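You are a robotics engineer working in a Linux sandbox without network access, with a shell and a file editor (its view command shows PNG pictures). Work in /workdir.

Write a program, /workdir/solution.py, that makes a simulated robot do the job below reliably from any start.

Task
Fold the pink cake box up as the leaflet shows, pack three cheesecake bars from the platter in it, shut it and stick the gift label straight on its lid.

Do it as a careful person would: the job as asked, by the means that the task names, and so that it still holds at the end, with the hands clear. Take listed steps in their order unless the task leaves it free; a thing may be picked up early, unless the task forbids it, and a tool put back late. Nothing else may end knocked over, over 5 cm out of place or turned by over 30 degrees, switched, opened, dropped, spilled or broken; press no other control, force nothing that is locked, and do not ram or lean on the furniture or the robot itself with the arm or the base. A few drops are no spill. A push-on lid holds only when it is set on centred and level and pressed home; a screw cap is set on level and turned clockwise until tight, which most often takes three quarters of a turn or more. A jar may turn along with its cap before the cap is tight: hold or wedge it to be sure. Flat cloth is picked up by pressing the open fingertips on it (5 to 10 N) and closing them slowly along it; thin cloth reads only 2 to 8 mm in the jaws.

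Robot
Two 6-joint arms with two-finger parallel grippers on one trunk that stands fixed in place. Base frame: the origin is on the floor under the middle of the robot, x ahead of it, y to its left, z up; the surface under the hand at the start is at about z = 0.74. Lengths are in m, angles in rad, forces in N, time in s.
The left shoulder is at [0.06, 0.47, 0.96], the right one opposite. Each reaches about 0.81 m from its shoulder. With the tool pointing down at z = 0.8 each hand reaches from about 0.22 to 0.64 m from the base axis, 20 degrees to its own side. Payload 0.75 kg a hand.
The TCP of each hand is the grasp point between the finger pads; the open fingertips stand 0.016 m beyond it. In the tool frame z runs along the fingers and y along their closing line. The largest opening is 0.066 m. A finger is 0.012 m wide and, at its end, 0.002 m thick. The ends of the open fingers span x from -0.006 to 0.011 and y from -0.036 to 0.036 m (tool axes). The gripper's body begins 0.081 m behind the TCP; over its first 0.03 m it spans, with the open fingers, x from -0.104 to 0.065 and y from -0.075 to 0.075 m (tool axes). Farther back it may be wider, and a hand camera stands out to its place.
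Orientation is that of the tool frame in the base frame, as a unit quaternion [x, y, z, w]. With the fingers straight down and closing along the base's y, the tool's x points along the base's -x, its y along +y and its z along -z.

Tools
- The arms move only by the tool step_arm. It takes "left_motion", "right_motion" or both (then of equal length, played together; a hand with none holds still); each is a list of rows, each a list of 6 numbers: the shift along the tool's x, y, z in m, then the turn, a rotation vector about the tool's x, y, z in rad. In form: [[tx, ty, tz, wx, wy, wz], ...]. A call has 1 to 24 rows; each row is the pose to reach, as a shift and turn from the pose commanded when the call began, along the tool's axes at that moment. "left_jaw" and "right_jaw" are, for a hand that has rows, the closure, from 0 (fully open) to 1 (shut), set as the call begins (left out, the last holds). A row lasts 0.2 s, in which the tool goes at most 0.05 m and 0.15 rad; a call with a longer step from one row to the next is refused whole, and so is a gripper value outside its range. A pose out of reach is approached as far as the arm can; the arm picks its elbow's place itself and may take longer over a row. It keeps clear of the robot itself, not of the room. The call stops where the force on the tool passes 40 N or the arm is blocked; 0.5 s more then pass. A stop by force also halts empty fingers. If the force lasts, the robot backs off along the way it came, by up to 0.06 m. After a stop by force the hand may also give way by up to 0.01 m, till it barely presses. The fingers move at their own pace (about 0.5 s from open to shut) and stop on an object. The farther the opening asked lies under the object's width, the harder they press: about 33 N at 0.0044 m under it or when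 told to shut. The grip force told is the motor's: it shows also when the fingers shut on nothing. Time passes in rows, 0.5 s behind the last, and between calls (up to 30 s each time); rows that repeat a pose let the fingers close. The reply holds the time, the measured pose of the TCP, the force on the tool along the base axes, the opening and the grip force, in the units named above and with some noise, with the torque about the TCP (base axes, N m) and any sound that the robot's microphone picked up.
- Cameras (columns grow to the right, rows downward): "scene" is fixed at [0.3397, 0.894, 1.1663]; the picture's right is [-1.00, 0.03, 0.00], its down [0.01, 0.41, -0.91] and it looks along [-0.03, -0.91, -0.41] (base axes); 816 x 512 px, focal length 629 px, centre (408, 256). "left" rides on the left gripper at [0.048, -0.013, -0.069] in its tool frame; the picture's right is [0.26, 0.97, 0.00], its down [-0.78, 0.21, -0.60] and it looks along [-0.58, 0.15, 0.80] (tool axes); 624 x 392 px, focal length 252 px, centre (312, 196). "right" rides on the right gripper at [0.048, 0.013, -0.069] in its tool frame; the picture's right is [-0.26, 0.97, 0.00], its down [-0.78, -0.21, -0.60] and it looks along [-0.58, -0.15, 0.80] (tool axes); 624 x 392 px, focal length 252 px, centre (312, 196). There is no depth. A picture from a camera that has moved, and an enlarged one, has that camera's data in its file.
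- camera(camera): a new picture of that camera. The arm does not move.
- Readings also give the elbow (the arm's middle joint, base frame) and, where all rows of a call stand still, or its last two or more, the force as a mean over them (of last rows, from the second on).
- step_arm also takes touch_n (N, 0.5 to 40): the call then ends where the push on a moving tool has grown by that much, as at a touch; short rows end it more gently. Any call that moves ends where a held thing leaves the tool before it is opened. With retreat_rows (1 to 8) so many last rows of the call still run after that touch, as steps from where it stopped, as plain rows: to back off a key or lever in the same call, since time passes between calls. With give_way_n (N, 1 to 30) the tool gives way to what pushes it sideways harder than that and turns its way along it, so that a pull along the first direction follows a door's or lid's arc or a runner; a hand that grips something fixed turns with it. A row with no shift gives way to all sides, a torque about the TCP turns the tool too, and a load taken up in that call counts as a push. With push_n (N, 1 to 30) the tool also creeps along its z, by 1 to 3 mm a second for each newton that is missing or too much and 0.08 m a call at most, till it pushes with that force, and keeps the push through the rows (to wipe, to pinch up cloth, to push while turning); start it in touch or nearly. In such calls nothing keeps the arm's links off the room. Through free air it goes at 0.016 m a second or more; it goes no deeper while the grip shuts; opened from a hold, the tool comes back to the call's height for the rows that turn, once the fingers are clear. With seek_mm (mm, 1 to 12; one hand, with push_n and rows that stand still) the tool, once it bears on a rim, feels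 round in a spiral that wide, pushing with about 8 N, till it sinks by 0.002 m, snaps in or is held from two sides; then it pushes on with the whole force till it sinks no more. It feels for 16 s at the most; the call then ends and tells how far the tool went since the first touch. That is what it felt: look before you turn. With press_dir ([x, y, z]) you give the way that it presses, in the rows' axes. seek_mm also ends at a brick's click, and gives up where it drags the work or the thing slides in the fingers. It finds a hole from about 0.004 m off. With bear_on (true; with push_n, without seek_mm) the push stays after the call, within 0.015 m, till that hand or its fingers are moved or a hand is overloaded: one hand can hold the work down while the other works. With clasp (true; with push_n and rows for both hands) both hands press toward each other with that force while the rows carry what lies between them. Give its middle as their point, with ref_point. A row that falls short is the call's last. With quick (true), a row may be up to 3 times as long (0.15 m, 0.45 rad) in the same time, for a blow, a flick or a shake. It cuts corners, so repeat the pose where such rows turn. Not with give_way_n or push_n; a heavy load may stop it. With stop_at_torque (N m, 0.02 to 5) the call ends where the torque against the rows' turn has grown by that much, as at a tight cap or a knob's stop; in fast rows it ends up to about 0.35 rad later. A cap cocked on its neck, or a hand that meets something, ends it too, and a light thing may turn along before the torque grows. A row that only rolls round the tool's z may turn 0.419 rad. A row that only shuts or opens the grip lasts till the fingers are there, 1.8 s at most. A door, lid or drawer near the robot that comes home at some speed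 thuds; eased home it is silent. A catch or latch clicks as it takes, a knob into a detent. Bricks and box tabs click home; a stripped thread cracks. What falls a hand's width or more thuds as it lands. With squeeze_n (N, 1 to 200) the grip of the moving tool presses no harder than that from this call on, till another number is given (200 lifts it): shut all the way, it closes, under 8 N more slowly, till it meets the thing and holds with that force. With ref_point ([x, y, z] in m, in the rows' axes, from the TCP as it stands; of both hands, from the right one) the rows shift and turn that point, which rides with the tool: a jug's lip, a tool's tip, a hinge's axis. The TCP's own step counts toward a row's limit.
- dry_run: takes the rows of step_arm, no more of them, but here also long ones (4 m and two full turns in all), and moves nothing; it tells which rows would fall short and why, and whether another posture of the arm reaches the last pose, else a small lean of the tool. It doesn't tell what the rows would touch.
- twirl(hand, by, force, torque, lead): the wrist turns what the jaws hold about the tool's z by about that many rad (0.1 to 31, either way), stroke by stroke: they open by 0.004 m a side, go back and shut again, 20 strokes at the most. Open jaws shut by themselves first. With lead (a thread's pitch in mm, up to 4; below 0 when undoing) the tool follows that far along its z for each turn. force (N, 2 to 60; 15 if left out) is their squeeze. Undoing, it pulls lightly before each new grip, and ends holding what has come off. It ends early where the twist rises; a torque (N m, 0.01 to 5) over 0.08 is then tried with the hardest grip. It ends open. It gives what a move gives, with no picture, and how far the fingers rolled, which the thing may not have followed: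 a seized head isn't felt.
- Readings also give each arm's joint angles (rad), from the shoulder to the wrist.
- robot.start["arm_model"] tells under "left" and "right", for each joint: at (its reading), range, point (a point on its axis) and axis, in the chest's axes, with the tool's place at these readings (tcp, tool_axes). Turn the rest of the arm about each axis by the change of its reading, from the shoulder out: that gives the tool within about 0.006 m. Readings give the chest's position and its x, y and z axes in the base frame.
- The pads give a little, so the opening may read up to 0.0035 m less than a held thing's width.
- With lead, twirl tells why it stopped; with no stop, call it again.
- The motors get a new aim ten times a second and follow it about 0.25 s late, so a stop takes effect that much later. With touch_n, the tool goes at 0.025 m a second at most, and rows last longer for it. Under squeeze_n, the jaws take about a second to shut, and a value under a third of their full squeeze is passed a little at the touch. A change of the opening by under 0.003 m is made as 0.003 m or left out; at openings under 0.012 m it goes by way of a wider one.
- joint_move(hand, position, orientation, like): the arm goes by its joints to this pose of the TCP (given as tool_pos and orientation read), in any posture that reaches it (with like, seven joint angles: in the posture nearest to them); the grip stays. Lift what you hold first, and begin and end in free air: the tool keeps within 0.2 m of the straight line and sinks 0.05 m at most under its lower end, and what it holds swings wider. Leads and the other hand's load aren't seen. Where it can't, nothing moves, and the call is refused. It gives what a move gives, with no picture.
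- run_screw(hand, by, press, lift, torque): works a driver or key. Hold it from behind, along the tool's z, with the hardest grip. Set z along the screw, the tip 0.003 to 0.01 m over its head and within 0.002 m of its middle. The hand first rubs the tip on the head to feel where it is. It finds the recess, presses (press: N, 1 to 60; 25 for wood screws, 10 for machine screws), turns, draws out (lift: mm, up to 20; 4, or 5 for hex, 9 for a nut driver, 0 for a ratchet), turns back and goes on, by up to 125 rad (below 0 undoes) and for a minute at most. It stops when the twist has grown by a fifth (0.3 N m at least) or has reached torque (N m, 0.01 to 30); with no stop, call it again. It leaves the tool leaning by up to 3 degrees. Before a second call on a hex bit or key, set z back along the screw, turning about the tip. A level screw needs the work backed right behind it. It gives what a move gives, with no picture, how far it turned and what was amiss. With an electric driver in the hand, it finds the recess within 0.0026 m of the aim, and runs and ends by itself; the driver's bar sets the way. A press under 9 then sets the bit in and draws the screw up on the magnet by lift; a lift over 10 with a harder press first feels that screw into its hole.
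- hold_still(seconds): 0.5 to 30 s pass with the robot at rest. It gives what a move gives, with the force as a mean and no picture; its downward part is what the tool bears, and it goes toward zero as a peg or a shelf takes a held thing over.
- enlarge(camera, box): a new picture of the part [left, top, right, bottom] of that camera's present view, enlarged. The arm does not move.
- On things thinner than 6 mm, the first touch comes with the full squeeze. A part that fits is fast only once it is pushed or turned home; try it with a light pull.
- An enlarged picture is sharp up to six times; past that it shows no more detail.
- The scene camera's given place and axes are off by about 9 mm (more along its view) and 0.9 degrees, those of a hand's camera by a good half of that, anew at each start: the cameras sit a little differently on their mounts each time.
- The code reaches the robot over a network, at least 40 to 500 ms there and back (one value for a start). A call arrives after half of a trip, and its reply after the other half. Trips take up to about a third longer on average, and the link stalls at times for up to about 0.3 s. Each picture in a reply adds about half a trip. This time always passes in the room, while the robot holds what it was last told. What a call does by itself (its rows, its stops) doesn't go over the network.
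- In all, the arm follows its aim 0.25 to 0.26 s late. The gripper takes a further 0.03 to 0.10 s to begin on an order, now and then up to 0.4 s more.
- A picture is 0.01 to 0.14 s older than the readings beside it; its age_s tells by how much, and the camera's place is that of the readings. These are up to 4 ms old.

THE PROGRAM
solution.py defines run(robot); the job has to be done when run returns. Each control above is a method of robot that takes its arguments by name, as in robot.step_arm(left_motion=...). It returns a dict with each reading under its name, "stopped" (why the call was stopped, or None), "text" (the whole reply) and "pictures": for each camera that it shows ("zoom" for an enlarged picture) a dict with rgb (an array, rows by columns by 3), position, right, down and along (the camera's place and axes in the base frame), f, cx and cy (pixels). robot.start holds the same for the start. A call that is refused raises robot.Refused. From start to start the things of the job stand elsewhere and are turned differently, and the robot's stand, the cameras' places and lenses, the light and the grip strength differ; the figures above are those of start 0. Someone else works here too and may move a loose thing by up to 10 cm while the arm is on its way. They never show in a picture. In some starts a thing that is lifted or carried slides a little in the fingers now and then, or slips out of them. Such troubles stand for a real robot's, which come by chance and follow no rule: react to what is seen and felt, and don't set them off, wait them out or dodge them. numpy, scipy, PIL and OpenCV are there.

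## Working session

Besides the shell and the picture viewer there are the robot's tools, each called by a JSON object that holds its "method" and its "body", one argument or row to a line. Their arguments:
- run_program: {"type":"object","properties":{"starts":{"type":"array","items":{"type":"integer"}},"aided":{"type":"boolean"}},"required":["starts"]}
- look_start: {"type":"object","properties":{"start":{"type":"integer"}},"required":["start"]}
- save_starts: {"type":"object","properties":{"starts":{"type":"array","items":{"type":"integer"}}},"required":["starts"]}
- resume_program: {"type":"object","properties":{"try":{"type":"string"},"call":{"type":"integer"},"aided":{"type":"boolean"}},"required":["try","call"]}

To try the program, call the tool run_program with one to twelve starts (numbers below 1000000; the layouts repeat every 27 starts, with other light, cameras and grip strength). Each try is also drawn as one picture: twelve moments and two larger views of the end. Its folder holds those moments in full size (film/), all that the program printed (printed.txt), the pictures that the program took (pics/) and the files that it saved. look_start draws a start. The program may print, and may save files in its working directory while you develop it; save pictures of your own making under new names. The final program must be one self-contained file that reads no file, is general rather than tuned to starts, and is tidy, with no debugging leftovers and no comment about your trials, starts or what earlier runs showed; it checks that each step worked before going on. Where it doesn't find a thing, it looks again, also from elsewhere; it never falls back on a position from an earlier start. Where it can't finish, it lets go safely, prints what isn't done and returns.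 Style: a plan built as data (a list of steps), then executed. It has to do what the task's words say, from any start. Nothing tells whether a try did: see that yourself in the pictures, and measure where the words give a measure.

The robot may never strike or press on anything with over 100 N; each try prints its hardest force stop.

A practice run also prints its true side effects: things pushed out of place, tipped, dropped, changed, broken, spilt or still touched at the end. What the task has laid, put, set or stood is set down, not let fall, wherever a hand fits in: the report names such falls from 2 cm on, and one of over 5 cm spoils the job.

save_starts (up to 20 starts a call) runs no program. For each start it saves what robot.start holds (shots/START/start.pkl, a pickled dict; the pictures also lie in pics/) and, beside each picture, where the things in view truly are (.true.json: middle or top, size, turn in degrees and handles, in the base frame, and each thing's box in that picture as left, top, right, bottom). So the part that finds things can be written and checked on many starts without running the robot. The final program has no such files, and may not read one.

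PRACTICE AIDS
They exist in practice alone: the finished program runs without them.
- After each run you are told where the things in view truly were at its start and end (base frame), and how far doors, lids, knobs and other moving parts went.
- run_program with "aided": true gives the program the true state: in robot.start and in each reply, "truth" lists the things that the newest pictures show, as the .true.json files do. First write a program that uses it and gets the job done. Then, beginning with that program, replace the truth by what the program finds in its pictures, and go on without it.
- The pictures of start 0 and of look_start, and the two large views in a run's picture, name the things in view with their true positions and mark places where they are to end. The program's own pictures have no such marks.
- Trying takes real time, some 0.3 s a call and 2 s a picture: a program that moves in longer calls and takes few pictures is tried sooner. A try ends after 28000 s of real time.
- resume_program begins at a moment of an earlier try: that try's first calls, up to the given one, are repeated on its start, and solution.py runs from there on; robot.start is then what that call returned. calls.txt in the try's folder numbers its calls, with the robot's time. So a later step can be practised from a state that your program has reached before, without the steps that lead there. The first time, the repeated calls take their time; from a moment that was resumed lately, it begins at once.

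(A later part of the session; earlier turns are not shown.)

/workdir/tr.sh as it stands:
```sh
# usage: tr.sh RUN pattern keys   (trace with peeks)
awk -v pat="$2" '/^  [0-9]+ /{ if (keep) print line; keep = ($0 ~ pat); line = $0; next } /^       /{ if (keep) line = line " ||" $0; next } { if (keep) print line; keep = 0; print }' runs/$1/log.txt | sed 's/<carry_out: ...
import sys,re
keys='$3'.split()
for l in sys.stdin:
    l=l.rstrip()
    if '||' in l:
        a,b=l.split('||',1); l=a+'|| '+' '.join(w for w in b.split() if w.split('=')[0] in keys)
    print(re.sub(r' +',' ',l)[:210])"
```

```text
truly, at the end (base frame, m): pink cake box middle [0.336, -0.022, 0.741], turned -86.0 degrees; cheesecake bar middle [0.355, 0.311, 0.758], turned 13.0 degrees; pink cake box inside top [0.34, -0.022, 0.743], turned -86.0 degrees; cheesecake bar middle [0.341, 0.388, 0.758], turned 8.0 degrees; cheesecake bar middle [0.327, 0.465, 0.758], turned 12.0 degrees; gift label middle [0.554, -0.308, 0.815], turned -93.0 degrees; pink cake box right lid wing middle [0.414, -0.123, 0.859], turned to 0.1 degrees (shut 90.0, open 0.0); pink cake box left lid wing middle [0.401, 0.087, 0.859], turned to 0.0 degrees (shut 90.0, open 0.0); pink cake box right inner wall middle [0.348, -0.214, 0.754], turned to 22.0 degrees (shut 90.0, open 0.0); pink cake box left wall top middle [0.328, 0.112, 0.793], turned to 37.7 degrees (shut 90.0, open 0.0); pink cake box left inner wall middle [0.329, 0.083, 0.808], turned to 70.4 degrees (shut 90.0, open 0.0); pink cake box right front ear middle [0.309, -0.116, 0.773], turned to 86.9 degrees (shut 90.0, open 0.0); pink cake box right wall top middle [0.346, -0.182, 0.742], turned to 0.5 degrees (shut 90.0, open 0.0); pink cake box right back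 ear middle [0.377, -0.114, 0.774], turned to 81.3 degrees (shut 90.0, open 0.0); pink cake box tuck flap middle [0.418, -0.017, 0.941], turned to -0.0 degrees (shut 90.0, open 0.0); pink cake box right outer wall middle [0.344, -0.147, 0.742], turned to 0.2 degrees (shut 90.0, open 0.0)
truly, parts that move: pink cake box left front ear turns from 90 (shut) to 0 (open) degrees: -0 at the start, -14.6 to 146.5 on the way, 87 at the end; pink cake box right outer wall turns from 90 (shut) to 0 (open) degrees: -0 at the start, -0.2 to 0.7 on the way, 0.2 at the end; pink cake box left inner wall turns from 90 (shut) to 0 (open) degrees: 0 at the start, 0 to 117.9 on the way, 70.4 at the end; pink cake box right front ear turns from 90 (shut) to 0 (open) degrees: -0 at the start, -31.2 to 147.2 on the way, 86.9 at the end; pink cake box left wall top turns from 90 (shut) to 0 (open) degrees: 0 at the start, -3 to 71.1 on the way, 37.7 at the end; pink cake box right wall top turns from 90 (shut) to 0 (open) degrees: 0 at the start, -1.1 to 1.5 on the way, 0.5 at the end; pink cake box front wall turns from 90 (shut) to 0 (open) degrees: 0 at the start, 0 to 149.3 on the way, 87.7 at the end; pink cake box left outer wall turns from 90 (shut) to 0 (open) degrees: -0 at the start, -0.1 to 90.4 on the way, 49.6 at the end
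FAILED 12 latch the left wall it did not work in 4 tries
END step 12 t=1755 real 2147 | F=88 B=83 LFE=87 LBE=84 LO=50 LT=38 LI=70 RFE=87 RBE=81 RI=22 | 0.336 -0.022 -86 tilt 0

start 94: the program ran to its end; ended at 2162 s after 1278 calls; force stops 0; side effects: none; picture: runs/094_start94/film.png
truly, at the start (base frame, m): pink cake box middle [0.28, 0.074, 0.741], turned -80.0 degrees; cheesecake bar middle [0.352, 0.317, 0.758], turned -47.0 degrees; pink cake box inside top [0.284, 0.075, 0.743], turned -80.0 degrees; cheesecake bar middle [0.412, 0.368, 0.758], turned -52.0 degrees; cheesecake bar middle [0.471, 0.418, 0.758], turned -48.0 degrees; gift label middle [0.454, -0.274, 0.815], turned -124.0 degrees; platter middle [0.412, 0.368, 0.743], turned -50.0 degrees; pink cake box right back ear middle [0.386, -0.024, 0.741], turned to 0.0 degrees (shut 90.0, open 0.0); pink cake box right outer wall middle [0.302, -0.049, 0.741], turned to -0.0 degrees (shut 90.0, open 0.0); pink cake box right wall top middle [0.308, -0.083, 0.741], turned to 0.0 degrees (shut 90.0, open 0.0); pink cake box right inner wall middle [0.315, -0.117, 0.741], turned to 0.0 degrees (shut 90.0, open 0.0); pink cake box back wall middle [0.367, 0.09, 0.741], turned to -0.0 degrees (shut 90.0, open 0.0); pink cake box right lid wing middle [0.471, 0.001, 0.741], turned to 0.0 degrees (shut 90.0, open 0.0); pink cake box right front ear middle [0.215, -0.054, 0.741], turned to -0.0 degrees (shut 90.0, open 0.0); pink cake box lid middle [0.452, 0.105, 0.741], turned to -0.0 degrees (shut 90.0, open 0.0); pink cake box front wall middle [0.194, 0.059, 0.741], turned to 0.0 degrees (shut 90.0, open 0.0)
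truly, at the end (base frame, m): gift label middle [0.41, -0.004, 0.804], turned -90.0 degrees; pink cake box left wall top middle [0.411, 0.106, 0.805], turned to 82.3 degrees (shut 90.0, open 0.0); pink cake box left outer wall middle [0.412, 0.109, 0.773], turned to 89.6 degrees (shut 90.0, open 0.0); pink cake box left lid wing middle [0.412, 0.098, 0.779], turned to 89.1 degrees (shut 90.0, open 0.0); pink cake box left inner wall middle [0.411, 0.102, 0.774], turned to 97.0 degrees (shut 90.0, open 0.0); pink cake box right wall top middle [0.408, -0.074, 0.804], turned to 92.3 degrees (shut 90.0, open 0.0); label feeder middle [0.486, -0.296, 0.777], turned -124.0 degrees; platter middle [0.412, 0.368, 0.743], turned -50.0 degrees; pink cake box right outer wall middle [0.408, -0.078, 0.773], turned to 89.6 degrees (shut 90.0, open 0.0); pink cake box right lid wing middle [0.409, -0.067, 0.779], turned to 89.0 degrees (shut 90.0, open 0.0); pink cake box right inner wall middle [0.408, -0.07, 0.773], turned to 87.0 degrees (shut 90.0, open 0.0); pink cake box lid middle [0.41, 0.016, 0.802], turned to 91.4 degrees (shut 90.0, open 0.0); pink cake box front wall middle [0.353, 0.017, 0.773], turned to 89.4 degrees (shut 90.0, open 0.0); pink cake box back wall middle [0.466, 0.015, 0.773], turned to 91.0 degrees (shut 90.0, open 0.0)
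truly, parts that move: pink cake box right back ear turns from 90 (shut) to 0 (open) degrees: 0 at the start, -29.2 to 138 on the way, 89.5 at the end; pink cake box right outer wall turns from 90 (shut) to 0 (open) degrees: -0 at the start, -0.2 to 90.4 on the way, 89.6 at the end; pink cake box right wall top turns from 90 (shut) to 0 (open) degrees: 0 at the start, -3.2 to 92.8 on the way, 92.3 at the end; pink cake box right inner wall turns from 90 (shut) to 0 (open) degrees: 0 at the start, 0 to 109 on the way, 87 at the end; pink cake box back wall turns from 90 (shut) to 0 (open) degrees: -0 at the start, -0.5 to 148.7 on the way, 91 at the end; pink cake box right lid wing turns from 90 (shut) to 0 (open) degrees: 0 at the start, 0 to 157.7 on the way, 89 at the end; pink cake box right front ear turns from 90 (shut) to 0 (open) degrees: -0 at the start, -39.1 to 144.9 on the way, 89.5 at the end; pink cake box lid turns from 90 (shut) to 0 (open) degrees: -0 at the start, -7.8 to 91.5 on the way, 91.4 at the end
END step 25 t=2162 real 2769 | F=89 B=91 lid=91 T=88 LFE=90 LBE=90 LW=89 LO=90 LT=82 LI=97 RFE=90 RBE=90 RW=89 RO=90 RT=92 RI=87 | 0.350 -0.003 -94 tilt 0
```

```bash
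cd /workdir && cat /tmp/la.py && python3 /tmp/la.py '094*'; cat /tmp/lt.sh
```

```text
import re,sys,glob,os
for d in sorted(sum([glob.glob('runs/'+p) for p in sys.argv[1:]],[])):
    f=d+'/log.txt'
    if not os.path.exists(f): continue
    L=open(f).read().split('\n')
    att=[];cur=[];prev=''
    for l in L:
        if l.startswith('LOOK'):
            if any('latch_side' in x for x in cur): att.append((cur,l,prev))
            cur=[];prev=l
        elif l.startswith('  '): cur.append(l)
        elif l.startswith('PRINT'): cur.append(l)
    for cur,look,prev in att:
        rows=[]
        for l in cur:
            m=re.match(r'\s+(\d+) step (\S+) ([LR])\[\s*(\S+)\s+(\S+)\s+(\S+?)\s*\] F\[\s*(\S+)\s+(\S+)\s+(\S+?)\s*\] w(\S+)(.*)',l)
            if m: rows.append((int(m[1]),m[2],m[3],*map(float,m.groups()[3:10]),m[11]))
        hold=[r for r in rows if 'hold' in r[1].split('<')[0]]
        if not hold: continue
        side='L' if hold[0][2]=='R' else 'R'
        R=[r for r in rows if r[2]==side and r[1].startswith('latch')]
        sq=[i for i,r in enumerate(R) if 6<r[9]<11]
        clicks=[(r[0]-R[sq[0]][0] if sq else r[0], r[10].count('click')) for r in rows if 'click' in r[10]]
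        tr=look.split('||')[1]; pv=prev.split('||')[1]
        g=lambda s,k:(re.search(r'\b'+k+r'=(\S+)',s) or [0,'0'])[1]
        s=''
        if sq:
            r=R[sq[0]]; p=[x for x in R[sq[0]:] if x[8]>10 and x[9]>6][:1]
            s=f'sq {r[3:6]} F{r[6:9]} w{r[9]} press {p[0][3:9] if p else None}'
        else: s='JAM '+str([r[9] for r in R[-8:]])
        err=re.search(r'err (\[.*?\])',prev)
        print(d[5:],side,R[0][0] if R else '',s,'clk',clicks,'F',g(pv,'F'),'B',g(pv,'B'),'->',g(tr,side+'O'),err and err[1])
094_start27 L 536 sq (-90.4, -26.3, 18.7) F(5.0, 2.0, 0.0) w9.1 press (-90.0, -24.0, 8.6, -14.0, -8.0, 30.0) clk [] F 89 B 82 -> 51 [-0.7  3.9  0.9]
094_start27 L 611 sq (-90.3, -26.9, 17.1) F(7.0, 2.0, -1.0) w8.6 press (-90.3, -27.2, 16.7, -4.0, -5.0, 16.0) clk [(22, 2)] F 89 B 83 -> 90 [-1.2  4.3  0.9]
094_start27 R 747 sq (90.0, -24.7, 17.7) F(-7.0, 1.0, 0.0) w9.0 press (89.7, -23.5, 7.5, 14.0, -7.0, 31.0) clk [(19, 2)] F 89 B 88 -> 90 [-1.9  3.4  0.3]
094_start30 L 543 sq (-89.8, -27.4, 22.1) F(7.0, 1.0, 0.0) w9.0 press (-89.5, -25.2, 5.6, -9.0, -5.0, 26.0) clk [(21, 2)] F 89 B 83 -> 90 [ 4.6 -1.1  0.6]
094_start30 R 670 sq (89.4, -25.8, 18.9) F(-6.0, 1.0, -5.0) w9.5 press (89.3, -23.3, 2.9, 6.0, -7.0, 27.0) clk [(2, 2)] F 89 B 88 -> 90 [ 4.6 -0.7 -0. ]
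094_start56 L 534 sq (-88.2, -24.8, 18.5) F(9.0, 2.0, -1.0) w8.8 press (-88.1, -24.1, 16.6, 0.0, -2.0, 13.0) clk [] F 91 B 82 -> 49 [ 3.2 -0.1 -0.4]
094_start56 L 611 sq (-87.0, -27.6, 17.9) F(7.0, 2.0, -1.0) w8.6 press (-86.9, -27.7, 17.8, -2.0, -4.0, 16.0) clk [] F 91 B 84 -> 52 [ 5.4  0.4 -0.5]
094_start56 L 694 sq (-87.9, -25.6, 17.6) F(9.0, 2.0, -6.0) w9.9 press (-87.5, -25.5, 15.7, 0.0, -3.0, 13.0) clk [] F 90 B 84 -> 50 [ 4.3  0.1 -0. ]
094_start56 L 770 sq (-86.9, -27.2, 18.5) F(7.0, 1.0, -2.0) w8.8 press (-86.8, -27.1, 18.1, -3.0, -4.0, 17.0) clk [] F 90 B 84 -> 51 [ 5.1  1.2 -0.8]
094_start61 L 535 sq (-89.2, -23.6, 21.8) F(7.0, 2.0, 0.0) w8.9 press (-89.2, -20.5, 6.3, -9.0, -7.0, 26.0) clk [(22, 2)] F 90 B 83 -> 90 [ 0.  -4.1 -0.2]
094_start61 R 655 sq (88.5, -27.5, 21.7) F(-6.0, 1.0, -6.0) w8.9 press (88.2, -25.2, 4.1, 7.0, -6.0, 25.0) clk [(1, 2)] F 90 B 88 -> 90 [ 0.5 -4.3 -0.9]
094_start64 L 568 sq (-88.0, -23.2, 18.1) F(10.0, 3.0, 1.0) w8.4 press (-87.8, -23.9, 18.5, -1.0, -5.0, 13.0) clk [(22, 2)] F 87 B 81 -> 90 [ 4.4 -1.9 -0.6]
094_start64 R 683 sq (91.8, -25.5, 18.7) F(-2.0, 1.0, -3.0) w8.4 press (91.7, -24.9, 17.1, 6.0, -4.0, 17.0) clk [(2, 2)] F 88 B 88 -> 90 [ 5.1 -2.1 -1.5]
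094_start87 L 480 sq (-88.3, -24.6, 17.5) F(6.0, 2.0, -5.0) w8.8 press (-88.1, -24.3, 16.3, -3.0, -3.0, 15.0) clk [(22, 2)] F 89 B 83 -> 90 [ 3.6  0.6 -0.4]
094_start87 R 601 sq (88.3, -27.5, 20.5) F(-7.0, 1.0, -5.0) w10.1 press (87.7, -26.9, 16.2, 0.0, -3.0, 13.0) clk [(21, 2)] F 88 B 88 -> 90 [3.1 0.4 0.1]
094_start89 L 494 sq (-89.6, -24.8, 18.2) F(6.0, 2.0, 0.0) w8.7 press (-89.6, -24.3, 15.8, -3.0, -2.0, 14.0) clk [(22, 2)] F 90 B 82 -> 90 [ 0.8 -1.  -0. ]
094_start89 R 615 sq (90.9, -25.1, 22.9) F(-7.0, 3.0, -1.0) w8.7 press (90.7, -24.7, 20.1, 1.0, -3.0, 14.0) clk [(2, 2)] F 90 B 88 -> 90 [ 0.8 -2.   0.1]
094_start90 L 508 sq (-89.7, -23.5, 19.8) F(5.0, 2.0, 0.0) w8.8 press (-89.7, -23.2, 19.4, -5.0, -5.0, 19.0) clk [(2, 2)] F 90 B 85 -> 90 [-1.3 -3.5 -1.1]
094_start90 R 625 sq (89.3, -25.4, 18.7) F(-8.0, 1.0, -1.0) w8.4 press (89.4, -25.7, 18.3, 3.0, -5.0, 16.0) clk [(2, 2)] F 90 B 88 -> 90 [-1.1 -3.3 -0.8]
094_start92 L 567 sq (-88.5, -23.5, 19.4) F(6.0, 1.0, -6.0) w8.8 press (-88.3, -23.3, 19.5, -7.0, -4.0, 20.0) clk [(2, 2)] F 88 B 83 -> 90 [-0.8 -4.8 -1.4]
094_start92 R 686 sq (88.5, -23.9, 19.1) F(-5.0, 2.0, -3.0) w9.0 press (88.3, -20.9, 6.1, 11.0, -6.0, 27.0) clk [(3, 2)] F 88 B 88 -> 90 [-0.6 -5.8 -1.8]
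094_start93 L 546 sq (-90.9, -24.8, 18.7) F(5.0, 1.0, 0.0) w8.6 press (-90.9, -23.8, 16.4, -5.0, -3.0, 13.0) clk [] F 89 B 81 -> 51 [-3.4 -5.3 -0.3]
094_start93 L 629 sq (-88.7, -21.1, 18.6) F(9.0, 2.0, 0.0) w8.8 press (-88.2, -19.3, 8.0, -10.0, -5.0, 26.0) clk [] F 89 B 83 -> 50 [-2.7 -4.3 -0.4]
094_start93 L 699 sq (-88.8, -25.2, 18.5) F(7.0, 1.0, 0.0) w9.0 press (-88.1, -23.2, 5.7, -12.0, -7.0, 27.0) clk [] F 88 B 83 -> 50 [-2.3 -4.  -0.5]
094_start93 L 771 sq (-89.0, -24.8, 20.1) F(8.0, 0.0, -1.0) w8.6 press (-88.8, -24.8, 19.6, -5.0, -4.0, 15.0) clk [] F 88 B 83 -> 50 [-2.3 -3.4 -0.5]
094_start94 L 618 sq (-90.9, -22.9, 18.9) F(5.0, 2.0, -5.0) w8.6 press (-90.6, -22.8, 18.6, -4.0, -4.0, 14.0) clk [(22, 2)] F 89 B 82 -> 90 [0.9 3.8 0.3]
094_start94 R 758 sq (88.2, -25.3, 22.3) F(-6.0, 2.0, 0.0) w8.3 press (88.1, -25.3, 22.2, 4.0, -4.0, 20.0) clk [(2, 2)] F 89 B 88 -> 90 [ 1.   3.  -0.3]
sh tr.sh $1 "step .*(latch_side)" "LO LT LI RO RT RI F B RBE" | grep -v 'park\|hover\|hold\|let_go\|LIFT' | awk '!/w(6[0-9]|5[0-9]|49)\./' | sed 's/latch_side//; s/stopped in row.*||/STOP ||/' | cut -c1-170
```

```bash
cd /workdir && grep -v '^  ' runs/094_start28/log.txt | cut -c1-230
```

```text
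LEAFLET 0.629 0
BARS [(array([0.552, 0.36 ]), 84), (array([0.63 , 0.354]), 90), (array([0.474, 0.366]), 88)] [([0.54, 0.376, 0.758], 85.0), ([0.462, 0.379, 0.758], 89.0), ([0.618, 0.372, 0.758], 90.0)]
LABEL (array([ 0.453, -0.265]), -84.5) [[0.458, -0.262, 0.815], -83.0]
LOOK 33 5338/0.91 cpu 0.7 err [ 0.9 -3.3 -1.3]  ||  | 0.310 0.004 -55 tilt 0
== call 34 t=46 next 1:raise the front wall |  | 0.310 0.004 -55 tilt 0
STATION [  0.311   0.001 -56.259] -> [   0.333    0.051 -119.5  ]
GRIPS [[-120.0, 90.0], [150.0, 15.0]] 19 of 19
LIFT left 0.0
LIFT right 1.0
LOOK 64 5176/0.97 cpu 0.8 err [ 1.6 -4.1 -1.1]  ||  | 0.326 0.057 -113 tilt 0
STATION [   0.328    0.053 -114.147] -> [   0.333    0.051 -119.5  ]
GRIPS [[-165.0, -30.0], [165.0, 30.0]] 4 of 4
LIFT left 0.0
LIFT right 1.0
LOOK 87 5238/0.96 cpu 0.8 err [ 1.2 -3.5 -0.7]  ||  | 0.324 0.058 -116 tilt 0
STATION [   0.325    0.054 -116.71 ] -> [   0.333    0.051 -119.5  ]
GRIPS [[-165.0, -30.0], [165.0, 30.0]] 3 of 3
LIFT left 0.0
LIFT right 1.1
LOOK 108 5221/0.96 cpu 1.0 err [ 0.6 -3.4 -1. ]  ||  | 0.328 0.055 -117 tilt 0
LOOK 129 5103/0.97 5102/0.97 cpu 2.1 err [ 0.8 -3.4 -0.5]  || F=20 | 0.329 0.051 -118 tilt 0
== call 130 t=209 next 2:raise the front wall more | F=20 | 0.329 0.051 -118 tilt 0
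PRINT raise the front wall more: a move fell short: stopped in row 2 (left hand): the force on the tool passed its limit at 40 N (the readings are from after the stop); the commanded pose is now the measured one
LOOK 162 4777/0.96 4772/0.97 cpu 2.4 err [ 1.6 -3.8 -0.4]  || F=49 | 0.328 0.050 -119 tilt 0
== call 163 t=256 next 3:raise the left end | F=49 | 0.328 0.050 -119 tilt 0
STATION [   0.33     0.046 -119.43 ] -> [  0.32    0.001 -90.   ]
GRIPS [[-165.0, -30.0], [165.0, 30.0]] 11 of 11
LIFT left 0.0
LIFT right 1.1
LOOK 190 4797/0.99 cpu 0.8 err [ 0.2 -3.2 -0.9]  || F=48 | 0.323 0.005 -93 tilt 0
PRINT raise the left end: a move fell short: stopped in row 2 (left hand): the force on the tool passed its limit at 43 N (the readings are from after the stop); the commanded pose is now the measured one
LOOK 211 4751/0.99 4747/0.99 cpu 2.4 err [ 0.2 -3.  -0.8]  || F=48 | 0.322 0.008 -93 tilt 0
LOOK 232 4699/0.99 4701/0.99 cpu 2.3 err [ 0.4 -3.3 -1.2] LI-7 || F=48 LI=22 | 0.323 0.007 -92 tilt 0
PRINT raise the left end: a move fell short: stopped in row 1 (left hand): the force on the tool passed its limit at 44 N (the readings are from after the stop); the commanded pose is now the measured one
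LOOK 253 4692/0.99 4692/0.99 cpu 2.0 err [ 0.2 -3.4 -1.1]  || F=48 LI=22 | 0.323 0.006 -92 tilt 0
== call 254 t=402 next 4:raise the right end | F=48 LI=22 | 0.323 0.006 -92 tilt 0
LOOK 275 4755/0.99 4748/0.99 cpu 2.0 err [ 0.3 -3.4 -1.1] RI-5 || F=48 LI=22 RI=23 | 0.323 0.006 -92 tilt 0
== call 276 t=443 next 5:fold the back wall | F=48 LI=22 RI=23 | 0.323 0.006 -92 tilt 0
LOOK 329 4463/0.98 4457/0.87 cpu 2.8 err [-0.1 -2.1 -0.9] RI-5 || F=38 B=88 LBE=-9 LI=22 RBE=-13 RI=22 | 0.319 0.005 -94 tilt 0
== call 330 t=539 next 6:fold the left back ear | F=38 B=88 LBE=-9 LI=22 RBE=-13 RI=22 | 0.319 0.005 -94 tilt 0
STATION [  0.319   0.003 -94.863] -> [  0.349   0.036 -94.   ]
LIFT left 0.0
LIFT right -0.8
LOOK 359 4923/0.99 cpu 1.0 err [-0.1 -2.8 -0.5] RI-5 || F=39 B=83 LBE=-9 LI=22 RBE=-13 RI=22 | 0.342 0.036 -96 tilt 0
LIFT right 1.5
LOOK 400 4600/0.99 4601/0.99 cpu 3.7 err [ 0.4 -2.2 -0.6] RI-5 || F=39 B=88 LBE=84 LI=22 RBE=-13 RI=22 | 0.342 0.035 -96 tilt 0
== call 401 t=678 next 7:fold the right back ear | F=39 B=88 LBE=84 LI=22 RBE=-13 RI=22 | 0.342 0.035 -96 tilt 0
STATION [  0.342   0.033 -96.603] -> [  0.34    0.005 -90.   ]
LIFT left 0.0
LIFT right 1.0
LOOK 429 4708/0.97 cpu 0.8 err [ 0.4 -3.5 -1. ] RI-4 || F=39 B=84 LBE=84 LI=22 RBE=-13 RI=22 | 0.345 0.006 -91 tilt 0
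STATION [  0.345   0.003 -92.038] -> [  0.34    0.005 -90.   ]
LIFT left 0.0
LIFT right 0.8
LOOK 455 4704/0.99 cpu 1.1 err [ 0.8 -3.1 -0.6] RI-4 || F=39 B=84 LBE=84 LI=22 RBE=-12 RI=22 | 0.341 0.007 -90 tilt 0
LIFT left 0.0
LOOK 496 4448/0.98 4449/0.98 cpu 2.9 err [ 0.1 -3.8 -0.7]  || F=39 B=88 LBE=84 LI=22 RBE=83 RI=22 | 0.345 0.003 -90 tilt 0
== call 497 t=865 next 8:fold the front wall | F=39 B=88 LBE=84 LI=22 RBE=83 RI=22 | 0.345 0.003 -90 tilt 0
LIFT right -0.4
LOOK 519 4264/0.88 4109/0.78 cpu 3.0 err [ 0.4 -3.3 -1.1]  || F=91 B=87 LFE=-22 LBE=84 LI=22 RFE=-22 RBE=83 RI=22 | 0.353 0.001 -92 tilt 0
== call 520 t=926 next 9:fold the left front ear | F=91 B=87 LFE=-22 LBE=84 LI=22 RFE=-22 RBE=83 RI=22 | 0.353 0.001 -92 tilt 0
STATION [  0.353  -0.002 -93.07 ] -> [  0.348   0.    -90.   ]
LIFT left 0.0
LIFT right 1.0
LOOK 547 4238/0.90 cpu 1.2 err [ 0.4 -2.4 -1.2]  || F=91 B=86 LFE=-22 LBE=84 LI=22 RFE=-22 RBE=83 RI=22 | 0.348 0.003 -89 tilt 0
LIFT right 1.3
LOOK 575 4078/0.89 4076/0.89 cpu 2.4 err [ 0.3 -3.2 -0.9] RI-4 || F=89 B=85 LFE=85 LBE=84 LI=22 RFE=-22 RBE=83 RI=22 | 0.341 0.004 -87 tilt 0
== call 576 t=1044 next 10:fold the right front ear | F=89 B=85 LFE=85 LBE=84 LI=22 RFE=-22 RBE=83 RI=22 | 0.341 0.004 -87 tilt 0
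STATION [  0.341   0.001 -87.927] -> [  0.348   0.    -90.   ]
LIFT left 0.0
LIFT right 0.9
LOOK 601 4135/0.85 cpu 1.4 err [ 1.3 -2.7 -0.6]  || F=88 B=85 LFE=85 LBE=83 LI=22 RFE=-22 RBE=83 RI=22 | 0.345 0.001 -89 tilt 0
LIFT left 0.0
LOOK 631 4103/0.83 4105/0.83 cpu 2.7 err [ 0.6 -2.2 -0.9] RFE+4 || F=91 B=84 LFE=85 LBE=83 LI=22 RFE=84 RBE=83 RI=22 | 0.344 -0.001 -90 tilt 0
== call 632 t=1164 next 11:crease the left wall | F=91 B=84 LFE=85 LBE=83 LI=22 RFE=84 RBE=83 RI=22 | 0.344 -0.001 -90 tilt 0
LIFT right 1.1
PRINT crease the left wall: the left hand has no proper hold: its jaws read 0.0 mm
LOOK 669 4190/0.85 4218/0.89 cpu 3.7 err [ 0.5 -2.6 -1.3] RFE+4 || F=91 B=84 LFE=85 LBE=83 LI=19 RFE=84 RBE=83 RI=22 | 0.344 -0.002 -90 tilt 0
LIFT right 1.0
PRINT crease the left wall: a move fell short: stopped in row 12 (right hand): the force on the tool passed its limit at 40 N (the readings are from after the stop); the commanded pose is now the measured one
LOOK 699 4187/0.91 4181/0.94 cpu 4.1 err [ 0.6 -3.2 -0.9] RFE+4 || F=90 B=83 LFE=85 LBE=83 LI=18 RFE=83 RBE=83 RI=22 | 0.346 -0.010 -92 tilt 0
LIFT right 1.1
PRINT crease the left wall: the left hand has no proper hold: its jaws read 0.0 mm
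LOOK 739 4168/0.91 4193/0.97 cpu 3.7 err [ 0.8 -3.  -1.1] RFE+4 || F=90 B=83 LFE=85 LBE=83 LI=18 RFE=83 RBE=83 RI=22 | 0.346 -0.014 -93 tilt 0
STATION [  0.347  -0.017 -94.089] -> [  0.348   0.    -90.   ]
LIFT left 0.0
LIFT right 1.1
LOOK 765 4205/0.82 cpu 0.9 err [ 0.7 -3.2 -1.1] RFE+5 || F=90 B=82 LFE=85 LBE=83 LI=18 RFE=83 RBE=83 RI=22 | 0.347 0.003 -89 tilt 0
LIFT right 1.1
PRINT crease the left wall: the left hand has no proper hold: its jaws read 0.0 mm
LOOK 804 4223/0.91 4268/0.94 cpu 3.5 err [ 1.2 -2.9 -1.3] RFE+5 || F=90 B=82 LFE=85 LBE=83 LI=17 RFE=83 RBE=83 RI=22 | 0.349 -0.001 -91 tilt 0
PRINT FAILED 11 crease the left wall it did not work in 4 tries
PRINT END step 11 t=1503 real 1870 | F=90 B=82 LFE=85 LBE=83 LI=17 RFE=83 RBE=83 RI=22 | 0.349 -0.001 -91 tilt 0
```

```bash
cd /workdir && grep -v '^  ' runs/094_start92/log.txt | tail -22 | cut -c1-260; for s in 56 93; do grep -v '^  ' runs/094_start$s/log.txt | tail -14 | cut -c1-230; done
```

```text
LOOK 895 1614/0.93 1614/0.93 cpu 2.7 err [-0.9 -4.7 -1.1]  || F=90 B=90 T=60 LFE=90 LBE=90 LO=90 LT=87 LI=93 RFE=90 RBE=90 RO=90 RT=87 RI=93 | 0.334 -0.006 -86 tilt 0
== call 896 t=1494 next 19:turn the left wing | F=90 B=90 T=60 LFE=90 LBE=90 LO=90 LT=87 LI=93 RFE=90 RBE=90 RO=90 RT=87 RI=93 | 0.334 -0.006 -86 tilt 0
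LOOK 935 1792/0.88 1772/0.89 cpu 2.5 err [-1.2 -5.5 -1.6]  || F=90 B=89 T=60 LFE=90 LBE=90 LW=60 LO=90 LT=87 LI=93 RFE=90 RBE=90 RO=90 RT=87 RI=93 | 0.335 -0.006 -86 tilt 0
== call 936 t=1560 next 20:turn the right wing | F=90 B=89 T=60 LFE=90 LBE=90 LW=60 LO=90 LT=87 LI=93 RFE=90 RBE=90 RO=90 RT=87 RI=93 | 0.335 -0.006 -86 tilt 0
LOOK 975 1984/0.86 1981/0.87 cpu 2.1 err [-1.5 -5.1 -1. ]  || F=90 B=89 T=60 LFE=90 LBE=90 LW=60 LO=90 LT=86 LI=93 RFE=90 RBE=90 RW=61 RO=90 RT=86 RI=93 | 0.335 -0.007 -87 tilt 0
== call 976 t=1624 next 21:fold the left wing | F=90 B=89 T=60 LFE=90 LBE=90 LW=60 LO=90 LT=86 LI=93 RFE=90 RBE=90 RW=61 RO=90 RT=86 RI=93 | 0.335 -0.007 -87 tilt 0
LOOK 1017 1905/0.86 1902/0.85 cpu 1.9 err [-1.1 -4.9 -1.2]  || F=90 B=90 T=60 LFE=90 LBE=90 LW=81 LO=90 LT=86 LI=93 RFE=90 RBE=90 RW=61 RO=90 RT=86 RI=93 | 0.336 -0.008 -87 tilt 0
== call 1018 t=1687 next 22:fold the right wing | F=90 B=90 T=60 LFE=90 LBE=90 LW=81 LO=90 LT=86 LI=93 RFE=90 RBE=90 RW=61 RO=90 RT=86 RI=93 | 0.336 -0.008 -87 tilt 0
LOOK 1060 1872/0.86 1870/0.86 cpu 2.3 err [-0.6 -5.4 -1. ] LW+5 || F=89 B=90 T=60 LFE=90 LBE=90 LW=79 LO=90 LT=86 LI=93 RFE=90 RBE=90 RW=79 RO=90 RT=86 RI=93 | 0.336 -0.008 -87 tilt 0
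== call 1061 t=1749 next 23:shut the lid | F=89 B=90 T=60 LFE=90 LBE=90 LW=79 LO=90 LT=86 LI=93 RFE=90 RBE=90 RW=79 RO=90 RT=86 RI=93 | 0.336 -0.008 -87 tilt 0
LOOK 1102 2529/0.82 2706/0.89 cpu 2.6 err [-1.  -3.6 -0.9] LW+8 || F=90 B=90 lid=7 T=69 LFE=90 LBE=90 LW=77 LO=90 LT=93 LI=86 RFE=90 RBE=90 RW=79 RO=90 RT=86 RI=94 | 0.284 -0.032 -113 tilt 0
STATION [   0.283   -0.036 -113.946] -> [  0.348   0.    -90.   ]
PRINT shut the lid: a move fell short: out of reach
LOOK 1130 2560/0.81 2731/0.88 cpu 2.2 err [-0.9 -3.6 -0.8] LW+8 || F=90 B=90 lid=7 T=69 LFE=90 LBE=90 LW=77 LO=90 LT=93 LI=86 RFE=90 RBE=90 RW=79 RO=90 RT=86 RI=94 | 0.284 -0.032 -113 tilt 0
STATION [   0.283   -0.036 -113.829] -> [  0.348   0.    -90.   ]
PRINT shut the lid: a move fell short: out of reach
LOOK 1158 2543/0.79 2719/0.88 cpu 2.6 err [-1.1 -3.6 -0.8] LW+8 || F=90 B=90 lid=7 T=69 LFE=90 LBE=90 LW=77 LO=90 LT=93 LI=86 RFE=90 RBE=90 RW=79 RO=90 RT=85 RI=94 | 0.284 -0.032 -113 tilt 0
STATION [   0.283   -0.036 -113.824] -> [  0.348   0.    -90.   ]
PRINT shut the lid: a move fell short: out of reach
LOOK 1186 2560/0.82 2737/0.90 cpu 3.0 err [-1.  -3.6 -0.7] LW+8 || F=90 B=90 lid=7 T=69 LFE=90 LBE=90 LW=77 LO=90 LT=93 LI=86 RFE=90 RBE=90 RW=79 RO=90 RT=85 RI=94 | 0.284 -0.032 -113 tilt 0
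PRINT FAILED 23 shut the lid it did not work in 4 tries
PRINT END step 23 t=1953 real 2566 | F=90 B=90 lid=7 T=69 LFE=90 LBE=90 LW=77 LO=90 LT=93 LI=86 RFE=90 RBE=90 RW=79 RO=90 RT=85 RI=94 | 0.284 -0.032 -113 tilt 0
== call 490 t=1007 next 11:crease the left wall | F=91 B=84 LFE=88 LBE=83 LI=22 RFE=87 RBE=82 RI=22 | 0.338 0.001 -91 tilt 0
LIFT right -0.3
LOOK 523 3766/0.79 3640/0.70 cpu 4.4 err [ 3.2 -0.1 -0.4] LFE+4 LBE+5 RFE+5 || F=91 B=82 LFE=88 LBE=83 LO=40 LT=37 LI=24 RFE=87 RBE=82 RI=22 | 0.338 0.002 -90 tilt 0
== call 524 t=1088 next 12:latch the left wall | F=91 B=82 LFE=88 LBE=83 LO=40 LT=37 LI=24 RFE=87 RBE=82 RI=22 | 0.338 0.002 -90 tilt 0
LIFT right -0.4
LOOK 601 3471/0.71 3455/0.76 cpu 2.1 err [ 5.4  0.4 -0.5] LBE+7 LT+48 LI+26 RFE+5 || F=91 B=84 LFE=88 LBE=83 LO=49 LT=42 LI=64 RFE=87 RBE=82 RI=22 | 0.336 0.002 -90 tilt 0
LIFT right -0.4
LOOK 684 3436/0.77 3460/0.84 cpu 2.1 err [ 4.3  0.1 -0. ] LBE+7 LO+5 LI-10 RFE+5 || F=90 B=84 LFE=88 LBE=83 LO=52 LT=41 LI=67 RFE=87 RBE=82 RI=22 | 0.335 0.002 -90 tilt 0
LIFT right -0.3
LOOK 760 3446/0.76 3446/0.87 cpu 2.4 err [ 5.1  1.2 -0.8] LBE+7 LO+5 LT+48 LI+21 RFE+5 || F=90 B=84 LFE=88 LBE=83 LO=50 LT=40 LI=69 RFE=86 RBE=82 RI=22 | 0.334 0.002 -89 tilt 0
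LIFT right -0.3
LOOK 837 3461/0.82 3496/0.89 cpu 2.8 err [ 4.  -0.2 -0.6] LBE+7 LO+7 LI-11 RFE+6 || F=90 B=84 LFE=88 LBE=83 LO=51 LT=42 LI=69 RFE=86 RBE=82 RI=22 | 0.332 0.003 -88 tilt 0
PRINT FAILED 12 latch the left wall it did not work in 4 tries
PRINT END step 12 t=1634 real 2086 | F=90 B=84 LFE=88 LBE=83 LO=51 LT=42 LI=69 RFE=86 RBE=82 RI=22 | 0.332 0.003 -88 tilt 0
LOOK 502 4601/0.87 cpu 1.1 err [-3.7 -4.  -0.8] RFE+5 || F=89 B=82 LFE=87 LBE=83 LI=22 RFE=87 RBE=82 RI=22 | 0.341 -0.021 -87 tilt 0
LIFT right 2.0
LOOK 535 4506/0.84 4494/0.83 cpu 3.9 err [-3.4 -5.3 -0.3] RFE+5 || F=89 B=81 LFE=87 LBE=84 LO=42 LT=40 LI=24 RFE=87 RBE=82 RI=22 | 0.340 -0.022 -87 tilt 0
== call 536 t=1151 next 12:latch the left wall | F=89 B=81 LFE=87 LBE=84 LO=42 LT=40 LI=24 RFE=87 RBE=82 RI=22 | 0.340 -0.022 -87 tilt 0
LIFT right 1.8
LOOK 619 4085/0.67 4077/0.84 4085/0.67 4077/0.84 cpu 9.0 err [-2.7 -4.3 -0.4] LBE+6 LO+13 LT+51 LI+23 RFE+5 || F=89 B=83 LFE=87 LBE=84 LO=51 LT=39 LI=67 RFE=87 RBE=82 RI=22 | 0.340 -0.021 -87 tilt 0
LIFT right 2.0
LOOK 689 4113/0.66 4100/0.84 4112/0.67 4095/0.84 cpu 10.6 err [-2.3 -4.  -0.5] LBE+7 LO+18 LT+51 LI+21 RFE+5 || F=88 B=83 LFE=87 LBE=83 LO=50 LT=38 LI=69 RFE=87 RBE=82 RI=22 | 0.339 -0.022 -87 tilt 0
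LIFT right 1.6
LOOK 762 4102/0.68 4100/0.85 4110/0.67 4101/0.84 cpu 11.6 err [-2.3 -3.4 -0.5] LBE+8 LO+21 LT+52 LI+20 RFE+5 || F=88 B=83 LFE=87 LBE=82 LO=50 LT=38 LI=70 RFE=87 RBE=81 RI=22 | 0.338 -0.023 -87 tilt 0
LIFT right 1.8
LOOK 840 4108/0.69 4105/0.84 4103/0.73 4104/0.84 cpu 9.5 err [-1.9 -4.1 -1.2] LBE+7 LO+9 LT+51 LI+19 RFE+5 || F=88 B=83 LFE=87 LBE=84 LO=50 LT=38 LI=70 RFE=87 RBE=81 RI=22 | 0.336 -0.022 -86 tilt 0
PRINT FAILED 12 latch the left wall it did not work in 4 tries
PRINT END step 12 t=1755 real 2147 | F=88 B=83 LFE=87 LBE=84 LO=50 LT=38 LI=70 RFE=87 RBE=81 RI=22 | 0.336 -0.022 -86 tilt 0
```

```bash
cd /workdir && ls runs | tail -20; cat tr.sh; sh /tmp/lt.sh 093_start35; echo; sh /tmp/lt.sh 092_start35 | head -60
```

```text
091_start60
091_start61
091_start62
091_start63
091_start64
091_start65
092_start35
093_start35
094_start27
094_start28
094_start30
094_start56
094_start61
094_start64
094_start87
094_start89
094_start90
094_start92
094_start93
094_start94
# usage: tr.sh RUN pattern keys   (trace with peeks)
awk -v pat="$2" '/^  [0-9]+ /{ if (keep) print line; keep = ($0 ~ pat); line = $0; next } /^       /{ if (keep) line = line " ||" $0; next } { if (keep) print line; keep = 0; print }' runs/$1/log.txt | sed 's/<carry_out:[0-9]*//; s/ step / /' | python3 -c "
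import sys,re
keys='$3'.split()
for l in sys.stdin:
    l=l.rstrip()
    if '||' in l:
        a,b=l.split('||',1); l=a+'|| '+' '.join(w for w in b.split() if w.split('=')[0] in keys)
    print(re.sub(r' +',' ',l)[:210])"
resume /workdir/ck/782.80_0.2922_0.2974.pkl /workdir/ck/782.80_0.2924_0.2975.pkl
LOOK 459 3526/0.98 cpu 0.5 err [ 0.6 -0.4 0.3] LFE+4 || F=86 B=84 LO=44 LT=40 LI=22 RBE=83 RI=22
 493 :1369 L[-74.5 -20.7 39.8] F[-2 -1 3] w39.8
 494 :1369 L[-74.6 -20.7 39.5] F[-1 0 2] w39.6
 495 :1368 L[-77.9 -21.7 29.1] F[1 0 3] w39.1
 496 :1369 L[-79.3 -22.1 27.3] F[0 0 2] w35.4
 497 :1368 L[-80.5 -21.2 19. ] F[ 1 -1 1] w35.4
 498 :1369 L[-81. -21.1 17.4] F[1 0 2] w31.5
 499 :1368 L[-85.3 -21.8 17. ] F[ 3 2 -2] w31.5
 500 :1369 L[-85.6 -21.9 17.2] F[ 3 1 -3] w21.9
 501 :1371 L[-90. -22. 17.5] F[5 2 0] w9.2 || F=86.2 B=83.0 LO=89.9 LT=70.3 LI=109.7 RBE=82.8 RI=22.2
 503 :1373 L[-90.2 -21.2 10.8] F[ 0 -1 7] w9.4 || F=86.2 B=83.0 LO=89.8 LT=73.6 LI=106.5 RBE=82.8 RI=22.2
 505 :1374 L[-90. -19.2 2.8] F[-10 -6 25] w8.5 || F=86.2 B=83.0 LO=89.7 LT=77.3 LI=103.0 RBE=82.8 RI=22.2
 507 :1375 L[-89.8 -19.4 2.8] F[ 0 -1 7] w8.5
 508 :1376 L[-89.2 -19.4 3. ] F[ 0 1 -1] w29.7 || F=86.2 B=83.0 LO=89.7 LT=76.8 LI=102.4 RBE=82.8 RI=22.2
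 510 :1377 L[-91.3 -20.3 76.8] F[ 0 1 -1] w29.7
 525 :1382 L[-86. -8.3 71.2] F[2 0 1] w0.0
 526 :1382 L[-87.4 -9.3 66.6] F[ 2 -2 14] w0.0 heard: click, click
 527 :1382 L[-87.5 -9.2 66.1] F[ 2 2 20] w0.0
LOOK 538 3169/0.95 3167/0.95 cpu 1.7 err [ 1.7 -0.5 -0.8] || F=88 B=88 LO=90 LT=86 LI=93 RBE=83 RI=22
== call 539 t=897 next 13:crease the right wall | F=88 B=88 LFE=90 LBE=90 LO=90 LT=86 LI=93 RFE=87 RBE=83 RI=22 | 0.338 0.000 -89 tilt 0
LOOK 578 3038/0.89 2978/0.89 cpu 4.9 err [ 1.2 -0. 0.2] || F=88 B=88 LO=90 LT=86 LI=93 RBE=84 RO=45 RT=43 RI=21
== call 579 t=972 next 14:latch the right wall | F=88 B=88 LFE=90 LBE=90 LO=90 LT=86 LI=93 RFE=87 RBE=84 RO=45 RT=43 RI=21 | 0.336 0.000 -91 tilt 0
 615 :1369 R[ 74.8 -20.7 42.5] F[2 0 2] w39.8
 616 :1368 R[ 76.4 -21.8 31.4] F[0 1 2] w39.3
 617 :1369 R[ 77.6 -22.2 30. ] F[1 0 2] w33.6
 618 :1368 R[ 78.6 -21.4 22. ] F[0 0 3] w33.1
 619 :1369 R[ 83. -21.7 18.5] F[ 1 -1 1] w30.6
 620 :1369 R[ 82.2 -21.3 18.3] F[ 2 -2 1] w30.6
 621 :1369 R[ 80. -21.2 18.4] F[ 0 -1 1] w30.6
 622 :1368 R[ 80.4 -21.9 21. ] F[-3 2 -2] w30.8
 623 :1369 R[ 83.7 -21.5 20.9] F[0 1 1] w22.3
 624 :1369 R[ 83.8 -21.5 20.9] F[-1 0 0] w22.3
 625 :1369 R[ 83.9 -21.5 20.9] F[-1 1 0] w22.3
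 626 :1369 R[ 83.9 -21.6 20.9] F[-2 1 -1] w22.3
 627 :1371 R[ 90. -21.6 22.3] F[-4 0 -1] w8.7 || F=87.8 B=88.1 LO=89.5 LT=86.0 LI=93.4 RBE=89.5 RO=89.9 RT=73.0 RI=107.2
 629 :1373 R[ 89.6 -20.7 18.6] F[ 4 -3 15] w9.0 heard: click, click || F=88.9 B=88.1 LO=89.6 LT=85.7 LI=93.6 RBE=89.5 RO=90.2 RT=80.0 RI=100.4
 631 :1374 R[ 89.7 -18.1 3. ] F[ 8 -5 23] w8.7 || F=89.0 B=88.1 LO=89.6 LT=85.7 LI=93.6 RBE=89.5 RO=90.0 RT=80.3 RI=100.1
 633 :1375 R[ 89.6 -18.3 3.1] F[-3 1 3] w8.5
 634 :1376 R[ 92. -18.3 2.7] F[0 1 2] w29.4 || F=89.1 B=88.1 LO=89.6 LT=85.7 LI=93.6 RBE=89.5 RO=89.6 RT=79.9 RI=99.4
 636 :1377 R[ 92.1 -19.2 76.3] F[ 0 1 -1] w29.7
 650 :1382 R[88.4 -8.1 67.5] F[1 0 1] w0.0
 651 :1382 R[87.6 -8.3 66.9] F[-1 2 13] w0.0
 652 :1382 R[88. -7.9 65.8] F[-3 1 23] w0.0
LOOK 663 2493/0.90 2520/0.90 cpu 3.3 err [ 1.9 -1.2 0.2] LT+4 RBE-6 RT-38 RI-31 || F=89 B=89 LO=90 LT=86 LI=94 RBE=90 RO=90 RT=88 RI=92
== call 664 t=1091 next 15:pack the first bar | F=89 B=89 LFE=90 LBE=90 LO=90 LT=86 LI=94 RFE=90 RBE=90 RO=90 RT=88 RI=92 | 0.336 0.001 -91 tilt 0
PRINT END 15 t=1091 real 486 | F=89 B=89 LFE=90 LBE=90 LO=90 LT=86 LI=94 RFE=90 RBE=90 RO=90 RT=88 RI=92 | 0.336 0.001 -91 tilt 0

resume /workdir/ck/782.80_0.2922_0.2974.pkl /workdir/ck/782.80_0.2924_0.2975.pkl
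LOOK 459 3528/0.98 cpu 0.4 err [ 0.6 -0.4 0.3] LFE+4 || F=86 B=84 LO=44 LT=40 LI=22 RBE=83 RI=22
 519 :1369 L[-75.8 -22.5 38.4] F[-1 -1 1] w41.2 || F=86.2 B=82.7 LO=87.0 LT=68.5 LI=65.1 RBE=82.8 RI=22.2
 521 :1368 L[-78.2 -23.2 28. ] F[1 0 2] w41.2 || F=86.2 B=82.8 LO=87.8 LT=74.6 LI=70.0 RBE=82.8 RI=22.2
 523 :1369 L[-79.1 -23.2 26.4] F[0 0 2] w35.2 || F=86.2 B=82.8 LO=88.1 LT=75.6 LI=73.2 RBE=82.8 RI=22.2
 525 :1368 L[-80.3 -22.7 13. ] F[1 1 2] w35.2 || F=86.2 B=82.8 LO=88.6 LT=81.7 LI=75.0 RBE=82.8 RI=22.2
 527 :1369 L[-81. -22.8 11.6] F[1 0 2] w32.4 || F=86.2 B=82.9 LO=88.7 LT=82.0 LI=77.2 RBE=82.8 RI=22.2
 529 :1368 L[-86.2 -22.9 9.7] F[ 4 2 -2] w32.4 || F=86.2 B=82.9 LO=88.9 LT=82.6 LI=82.0 RBE=82.8 RI=22.2
 531 :1369 L[-85. -23.4 10.5] F[ 4 1 -1] w21.9 || F=86.2 B=83.0 LO=89.0 LT=80.4 LI=88.0 RBE=82.8 RI=22.2
 533 :1371 L[-90.2 -23.4 10.5] F[ 5 2 -6] w9.2 || F=86.2 B=83.0 LO=89.9 LT=70.7 LI=109.3 RBE=82.7 RI=22.2
 535 :1374 L[-90. -23.5 9.2] F[ 0 -2 6] w9.4 || F=86.2 B=83.0 LO=89.8 LT=73.4 LI=106.8 RBE=82.7 RI=22.2
 537 :1374 L[-90.1 -23.2 3.1] F[-2 -2 11] w9.4 || F=86.2 B=83.0 LO=89.8 LT=73.9 LI=106.3 RBE=82.7 RI=22.2
 539 :1375 L[-90. -23.2 3.1] F[1 0 1] w9.2 || F=86.2 B=83.0 LO=89.8 LT=73.9 LI=106.3 RBE=82.7 RI=22.2
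 541 :1376 L[-90.4 -21.8 3.1] F[ 2 2 -1] w30.4 || F=86.2 B=83.0 LO=89.7 LT=73.7 LI=105.4 RBE=82.7 RI=22.2
 543 :1377 L[-91.5 -22.3 79. ] F[ 0 1 -1] w30.4 || F=86.2 B=83.0 LO=89.7 LT=73.7 LI=105.4 RBE=82.7 RI=22.2
 566 :1382 L[-87.1 -8.2 69. ] F[-1 0 1] w0.0 || F=86.2 B=83.0 LO=89.7 LT=73.7 LI=105.4 RBE=82.7 RI=22.2
 568 :1382 L[-87.1 -7.7 66.6] F[ 1 -1 11] w0.0 || F=86.2 B=83.0 LO=89.6 LT=80.4 LI=98.8 RBE=82.7 RI=22.2
 570 :1382 L[-87.3 -7.5 66. ] F[ 2 0 20] w0.0 || F=87.6 B=87.4 LO=89.5 LT=86.4 LI=92.9 RBE=82.7 RI=22.2
LOOK 588 3212/0.94 3212/0.94 cpu 2.1 err [ 1. -0.2 -0.7] || F=88 B=88 LO=90 LT=87 LI=92 RBE=83 RI=22
 632 :1369 L[-76.3 -25.3 40.9] F[-2 -1 0] w40.9 || F=88.0 B=88.0 LO=89.5 LT=86.9 LI=92.5 RBE=82.7 RI=22.1
 634 :1368 L[-79.4 -25.5 30.5] F[1 0 0] w40.9 || F=88.0 B=88.0 LO=89.5 LT=86.9 LI=92.5 RBE=82.7 RI=22.1
 636 :1369 L[-79.6 -25.6 30.1] F[0 0 1] w35.0 || F=88.0 B=88.0 LO=89.5 LT=86.8 LI=92.5 RBE=82.7 RI=22.1
 638 :1369 L[-80.2 -25.9 28.9] F[-2 0 2] w35.0 || F=88.0 B=88.0 LO=89.5 LT=86.8 LI=92.5 RBE=82.7 RI=22.1
 640 :1369 L[-79.7 -25.8 28.7] F[-1 1 1] w35.0 || F=88.0 B=88.0 LO=89.5 LT=86.8 LI=92.5 RBE=82.7 RI=22.1
 642 :1369 L[-79.8 -25.9 28.6] F[-1 -1 1] w35.0 || F=88.0 B=88.0 LO=89.5 LT=86.8 LI=92.5 RBE=82.7 RI=22.1
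 644 :1368 L[-78.5 -25.6 17. ] F[1 0 0] w35.0 || F=88.0 B=88.0 LO=89.5 LT=86.8 LI=92.5 RBE=82.7 RI=22.1
 646 :1369 L[-78.8 -25.7 16.7] F[0 1 1] w32.0 || F=88.0 B=88.0 LO=89.5 LT=86.8 LI=92.5 RBE=82.7 RI=22.1
 648 :1369 L[-79.1 -25.7 16.2] F[0 0 1] w32.0 || F=88.0 B=88.0 LO=89.5 LT=86.8 LI=92.5 RBE=82.7 RI=22.1
 650 :1368 L[-84.8 -26. 13.1] F[ 3 1 -1] w32.0 || F=88.0 B=88.0 LO=89.5 LT=86.8 LI=92.5 RBE=82.7 RI=22.1
 652 :1369 L[-85.2 -25.3 13.8] F[3 1 0] w22.1 || F=88.1 B=88.0 LO=89.5 LT=86.8 LI=92.5 RBE=82.7 RI=22.1
 654 :1371 L[-89.8 -25. 13.4] F[10 2 -1] w9.4 || F=88.1 B=88.1 LO=89.6 LT=87.1 LI=92.5 RBE=82.7 RI=22.1
 656 :1374 L[-89.5 -24.7 12. ] F[ 2 -1 7] w9.4 || F=88.1 B=88.1 LO=89.6 LT=87.1 LI=92.5 RBE=82.7 RI=22.1
 658 :1374 L[-89.7 -24.5 3.9] F[2 0 7] w9.7 || F=88.1 B=88.1 LO=89.6 LT=87.1 LI=92.5 RBE=82.7 RI=22.1
 660 :1375 L[-89.4 -24.7 3.2] F[ 8 2 -4] w9.2 || F=88.1 B=88.1 LO=89.6 LT=87.1 LI=92.5 RBE=82.7 RI=22.1
 662 :1376 L[-89.4 -24.7 3.2] F[1 0 0] w30.4 || F=88.1 B=88.1 LO=89.5 LT=86.1 LI=92.5 RBE=82.7 RI=22.1
 664 :1377 L[-95.2 -22.1 80.2] F[ 1 0 -1] w30.4 || F=88.1 B=88.1 LO=89.6 LT=86.1 LI=92.5 RBE=82.7 RI=22.1
 687 :1382 L[-87.2 -11.5 66.4] F[-2 -2 1] w0.0 || F=88.2 B=88.2 LO=89.6 LT=86.0 LI=92.5 RBE=82.6 RI=22.1
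 689 :1382 L[-86.3 -11. 66. ] F[-1 -1 14] w0.0 || F=88.2 B=88.2 LO=90.3 LT=86.0 LI=92.5 RBE=82.6 RI=22.1
 691 :1382 L[-86.2 -10.9 65.8] F[ 0 0 25] w0.0 || F=88.2 B=88.2 LO=90.4 LT=86.6 LI=92.5 RBE=82.6 RI=22.1
LOOK 709 3216/0.96 3176/0.97 cpu 2.8 err [ 1.2 -0.1 -0.7] || F=88 B=88 LO=90 LT=86 LI=93 RBE=83 RI=22
== call 710 t=1021 next 13:crease the right wall | F=88 B=88 LFE=90 LBE=90 LO=90 LT=86 LI=93 RFE=86 RBE=83 RI=22 | 0.337 -0.001 -89 tilt 0
LOOK 750 2983/0.96 2952/0.91 cpu 5.1 err [ 1.7 -1.1 -0.6] || F=88 B=88 LO=90 LT=86 LI=93 RBE=84 RO=44 RT=41 RI=22
== call 751 t=1098 next 14:latch the right wall | F=88 B=88 LFE=90 LBE=90 LO=90 LT=86 LI=93 RFE=87 RBE=84 RO=44 RT=41 RI=22 | 0.335 0.000 -90 tilt 0
PRINT END 14 t=1098 real 578 | F=88 B=88 LFE=90 LBE=90 LO=90 LT=86 LI=93 RFE=87 RBE=84 RO=44 RT=41 RI=22 | 0.335 0.000 -90 tilt 0
```

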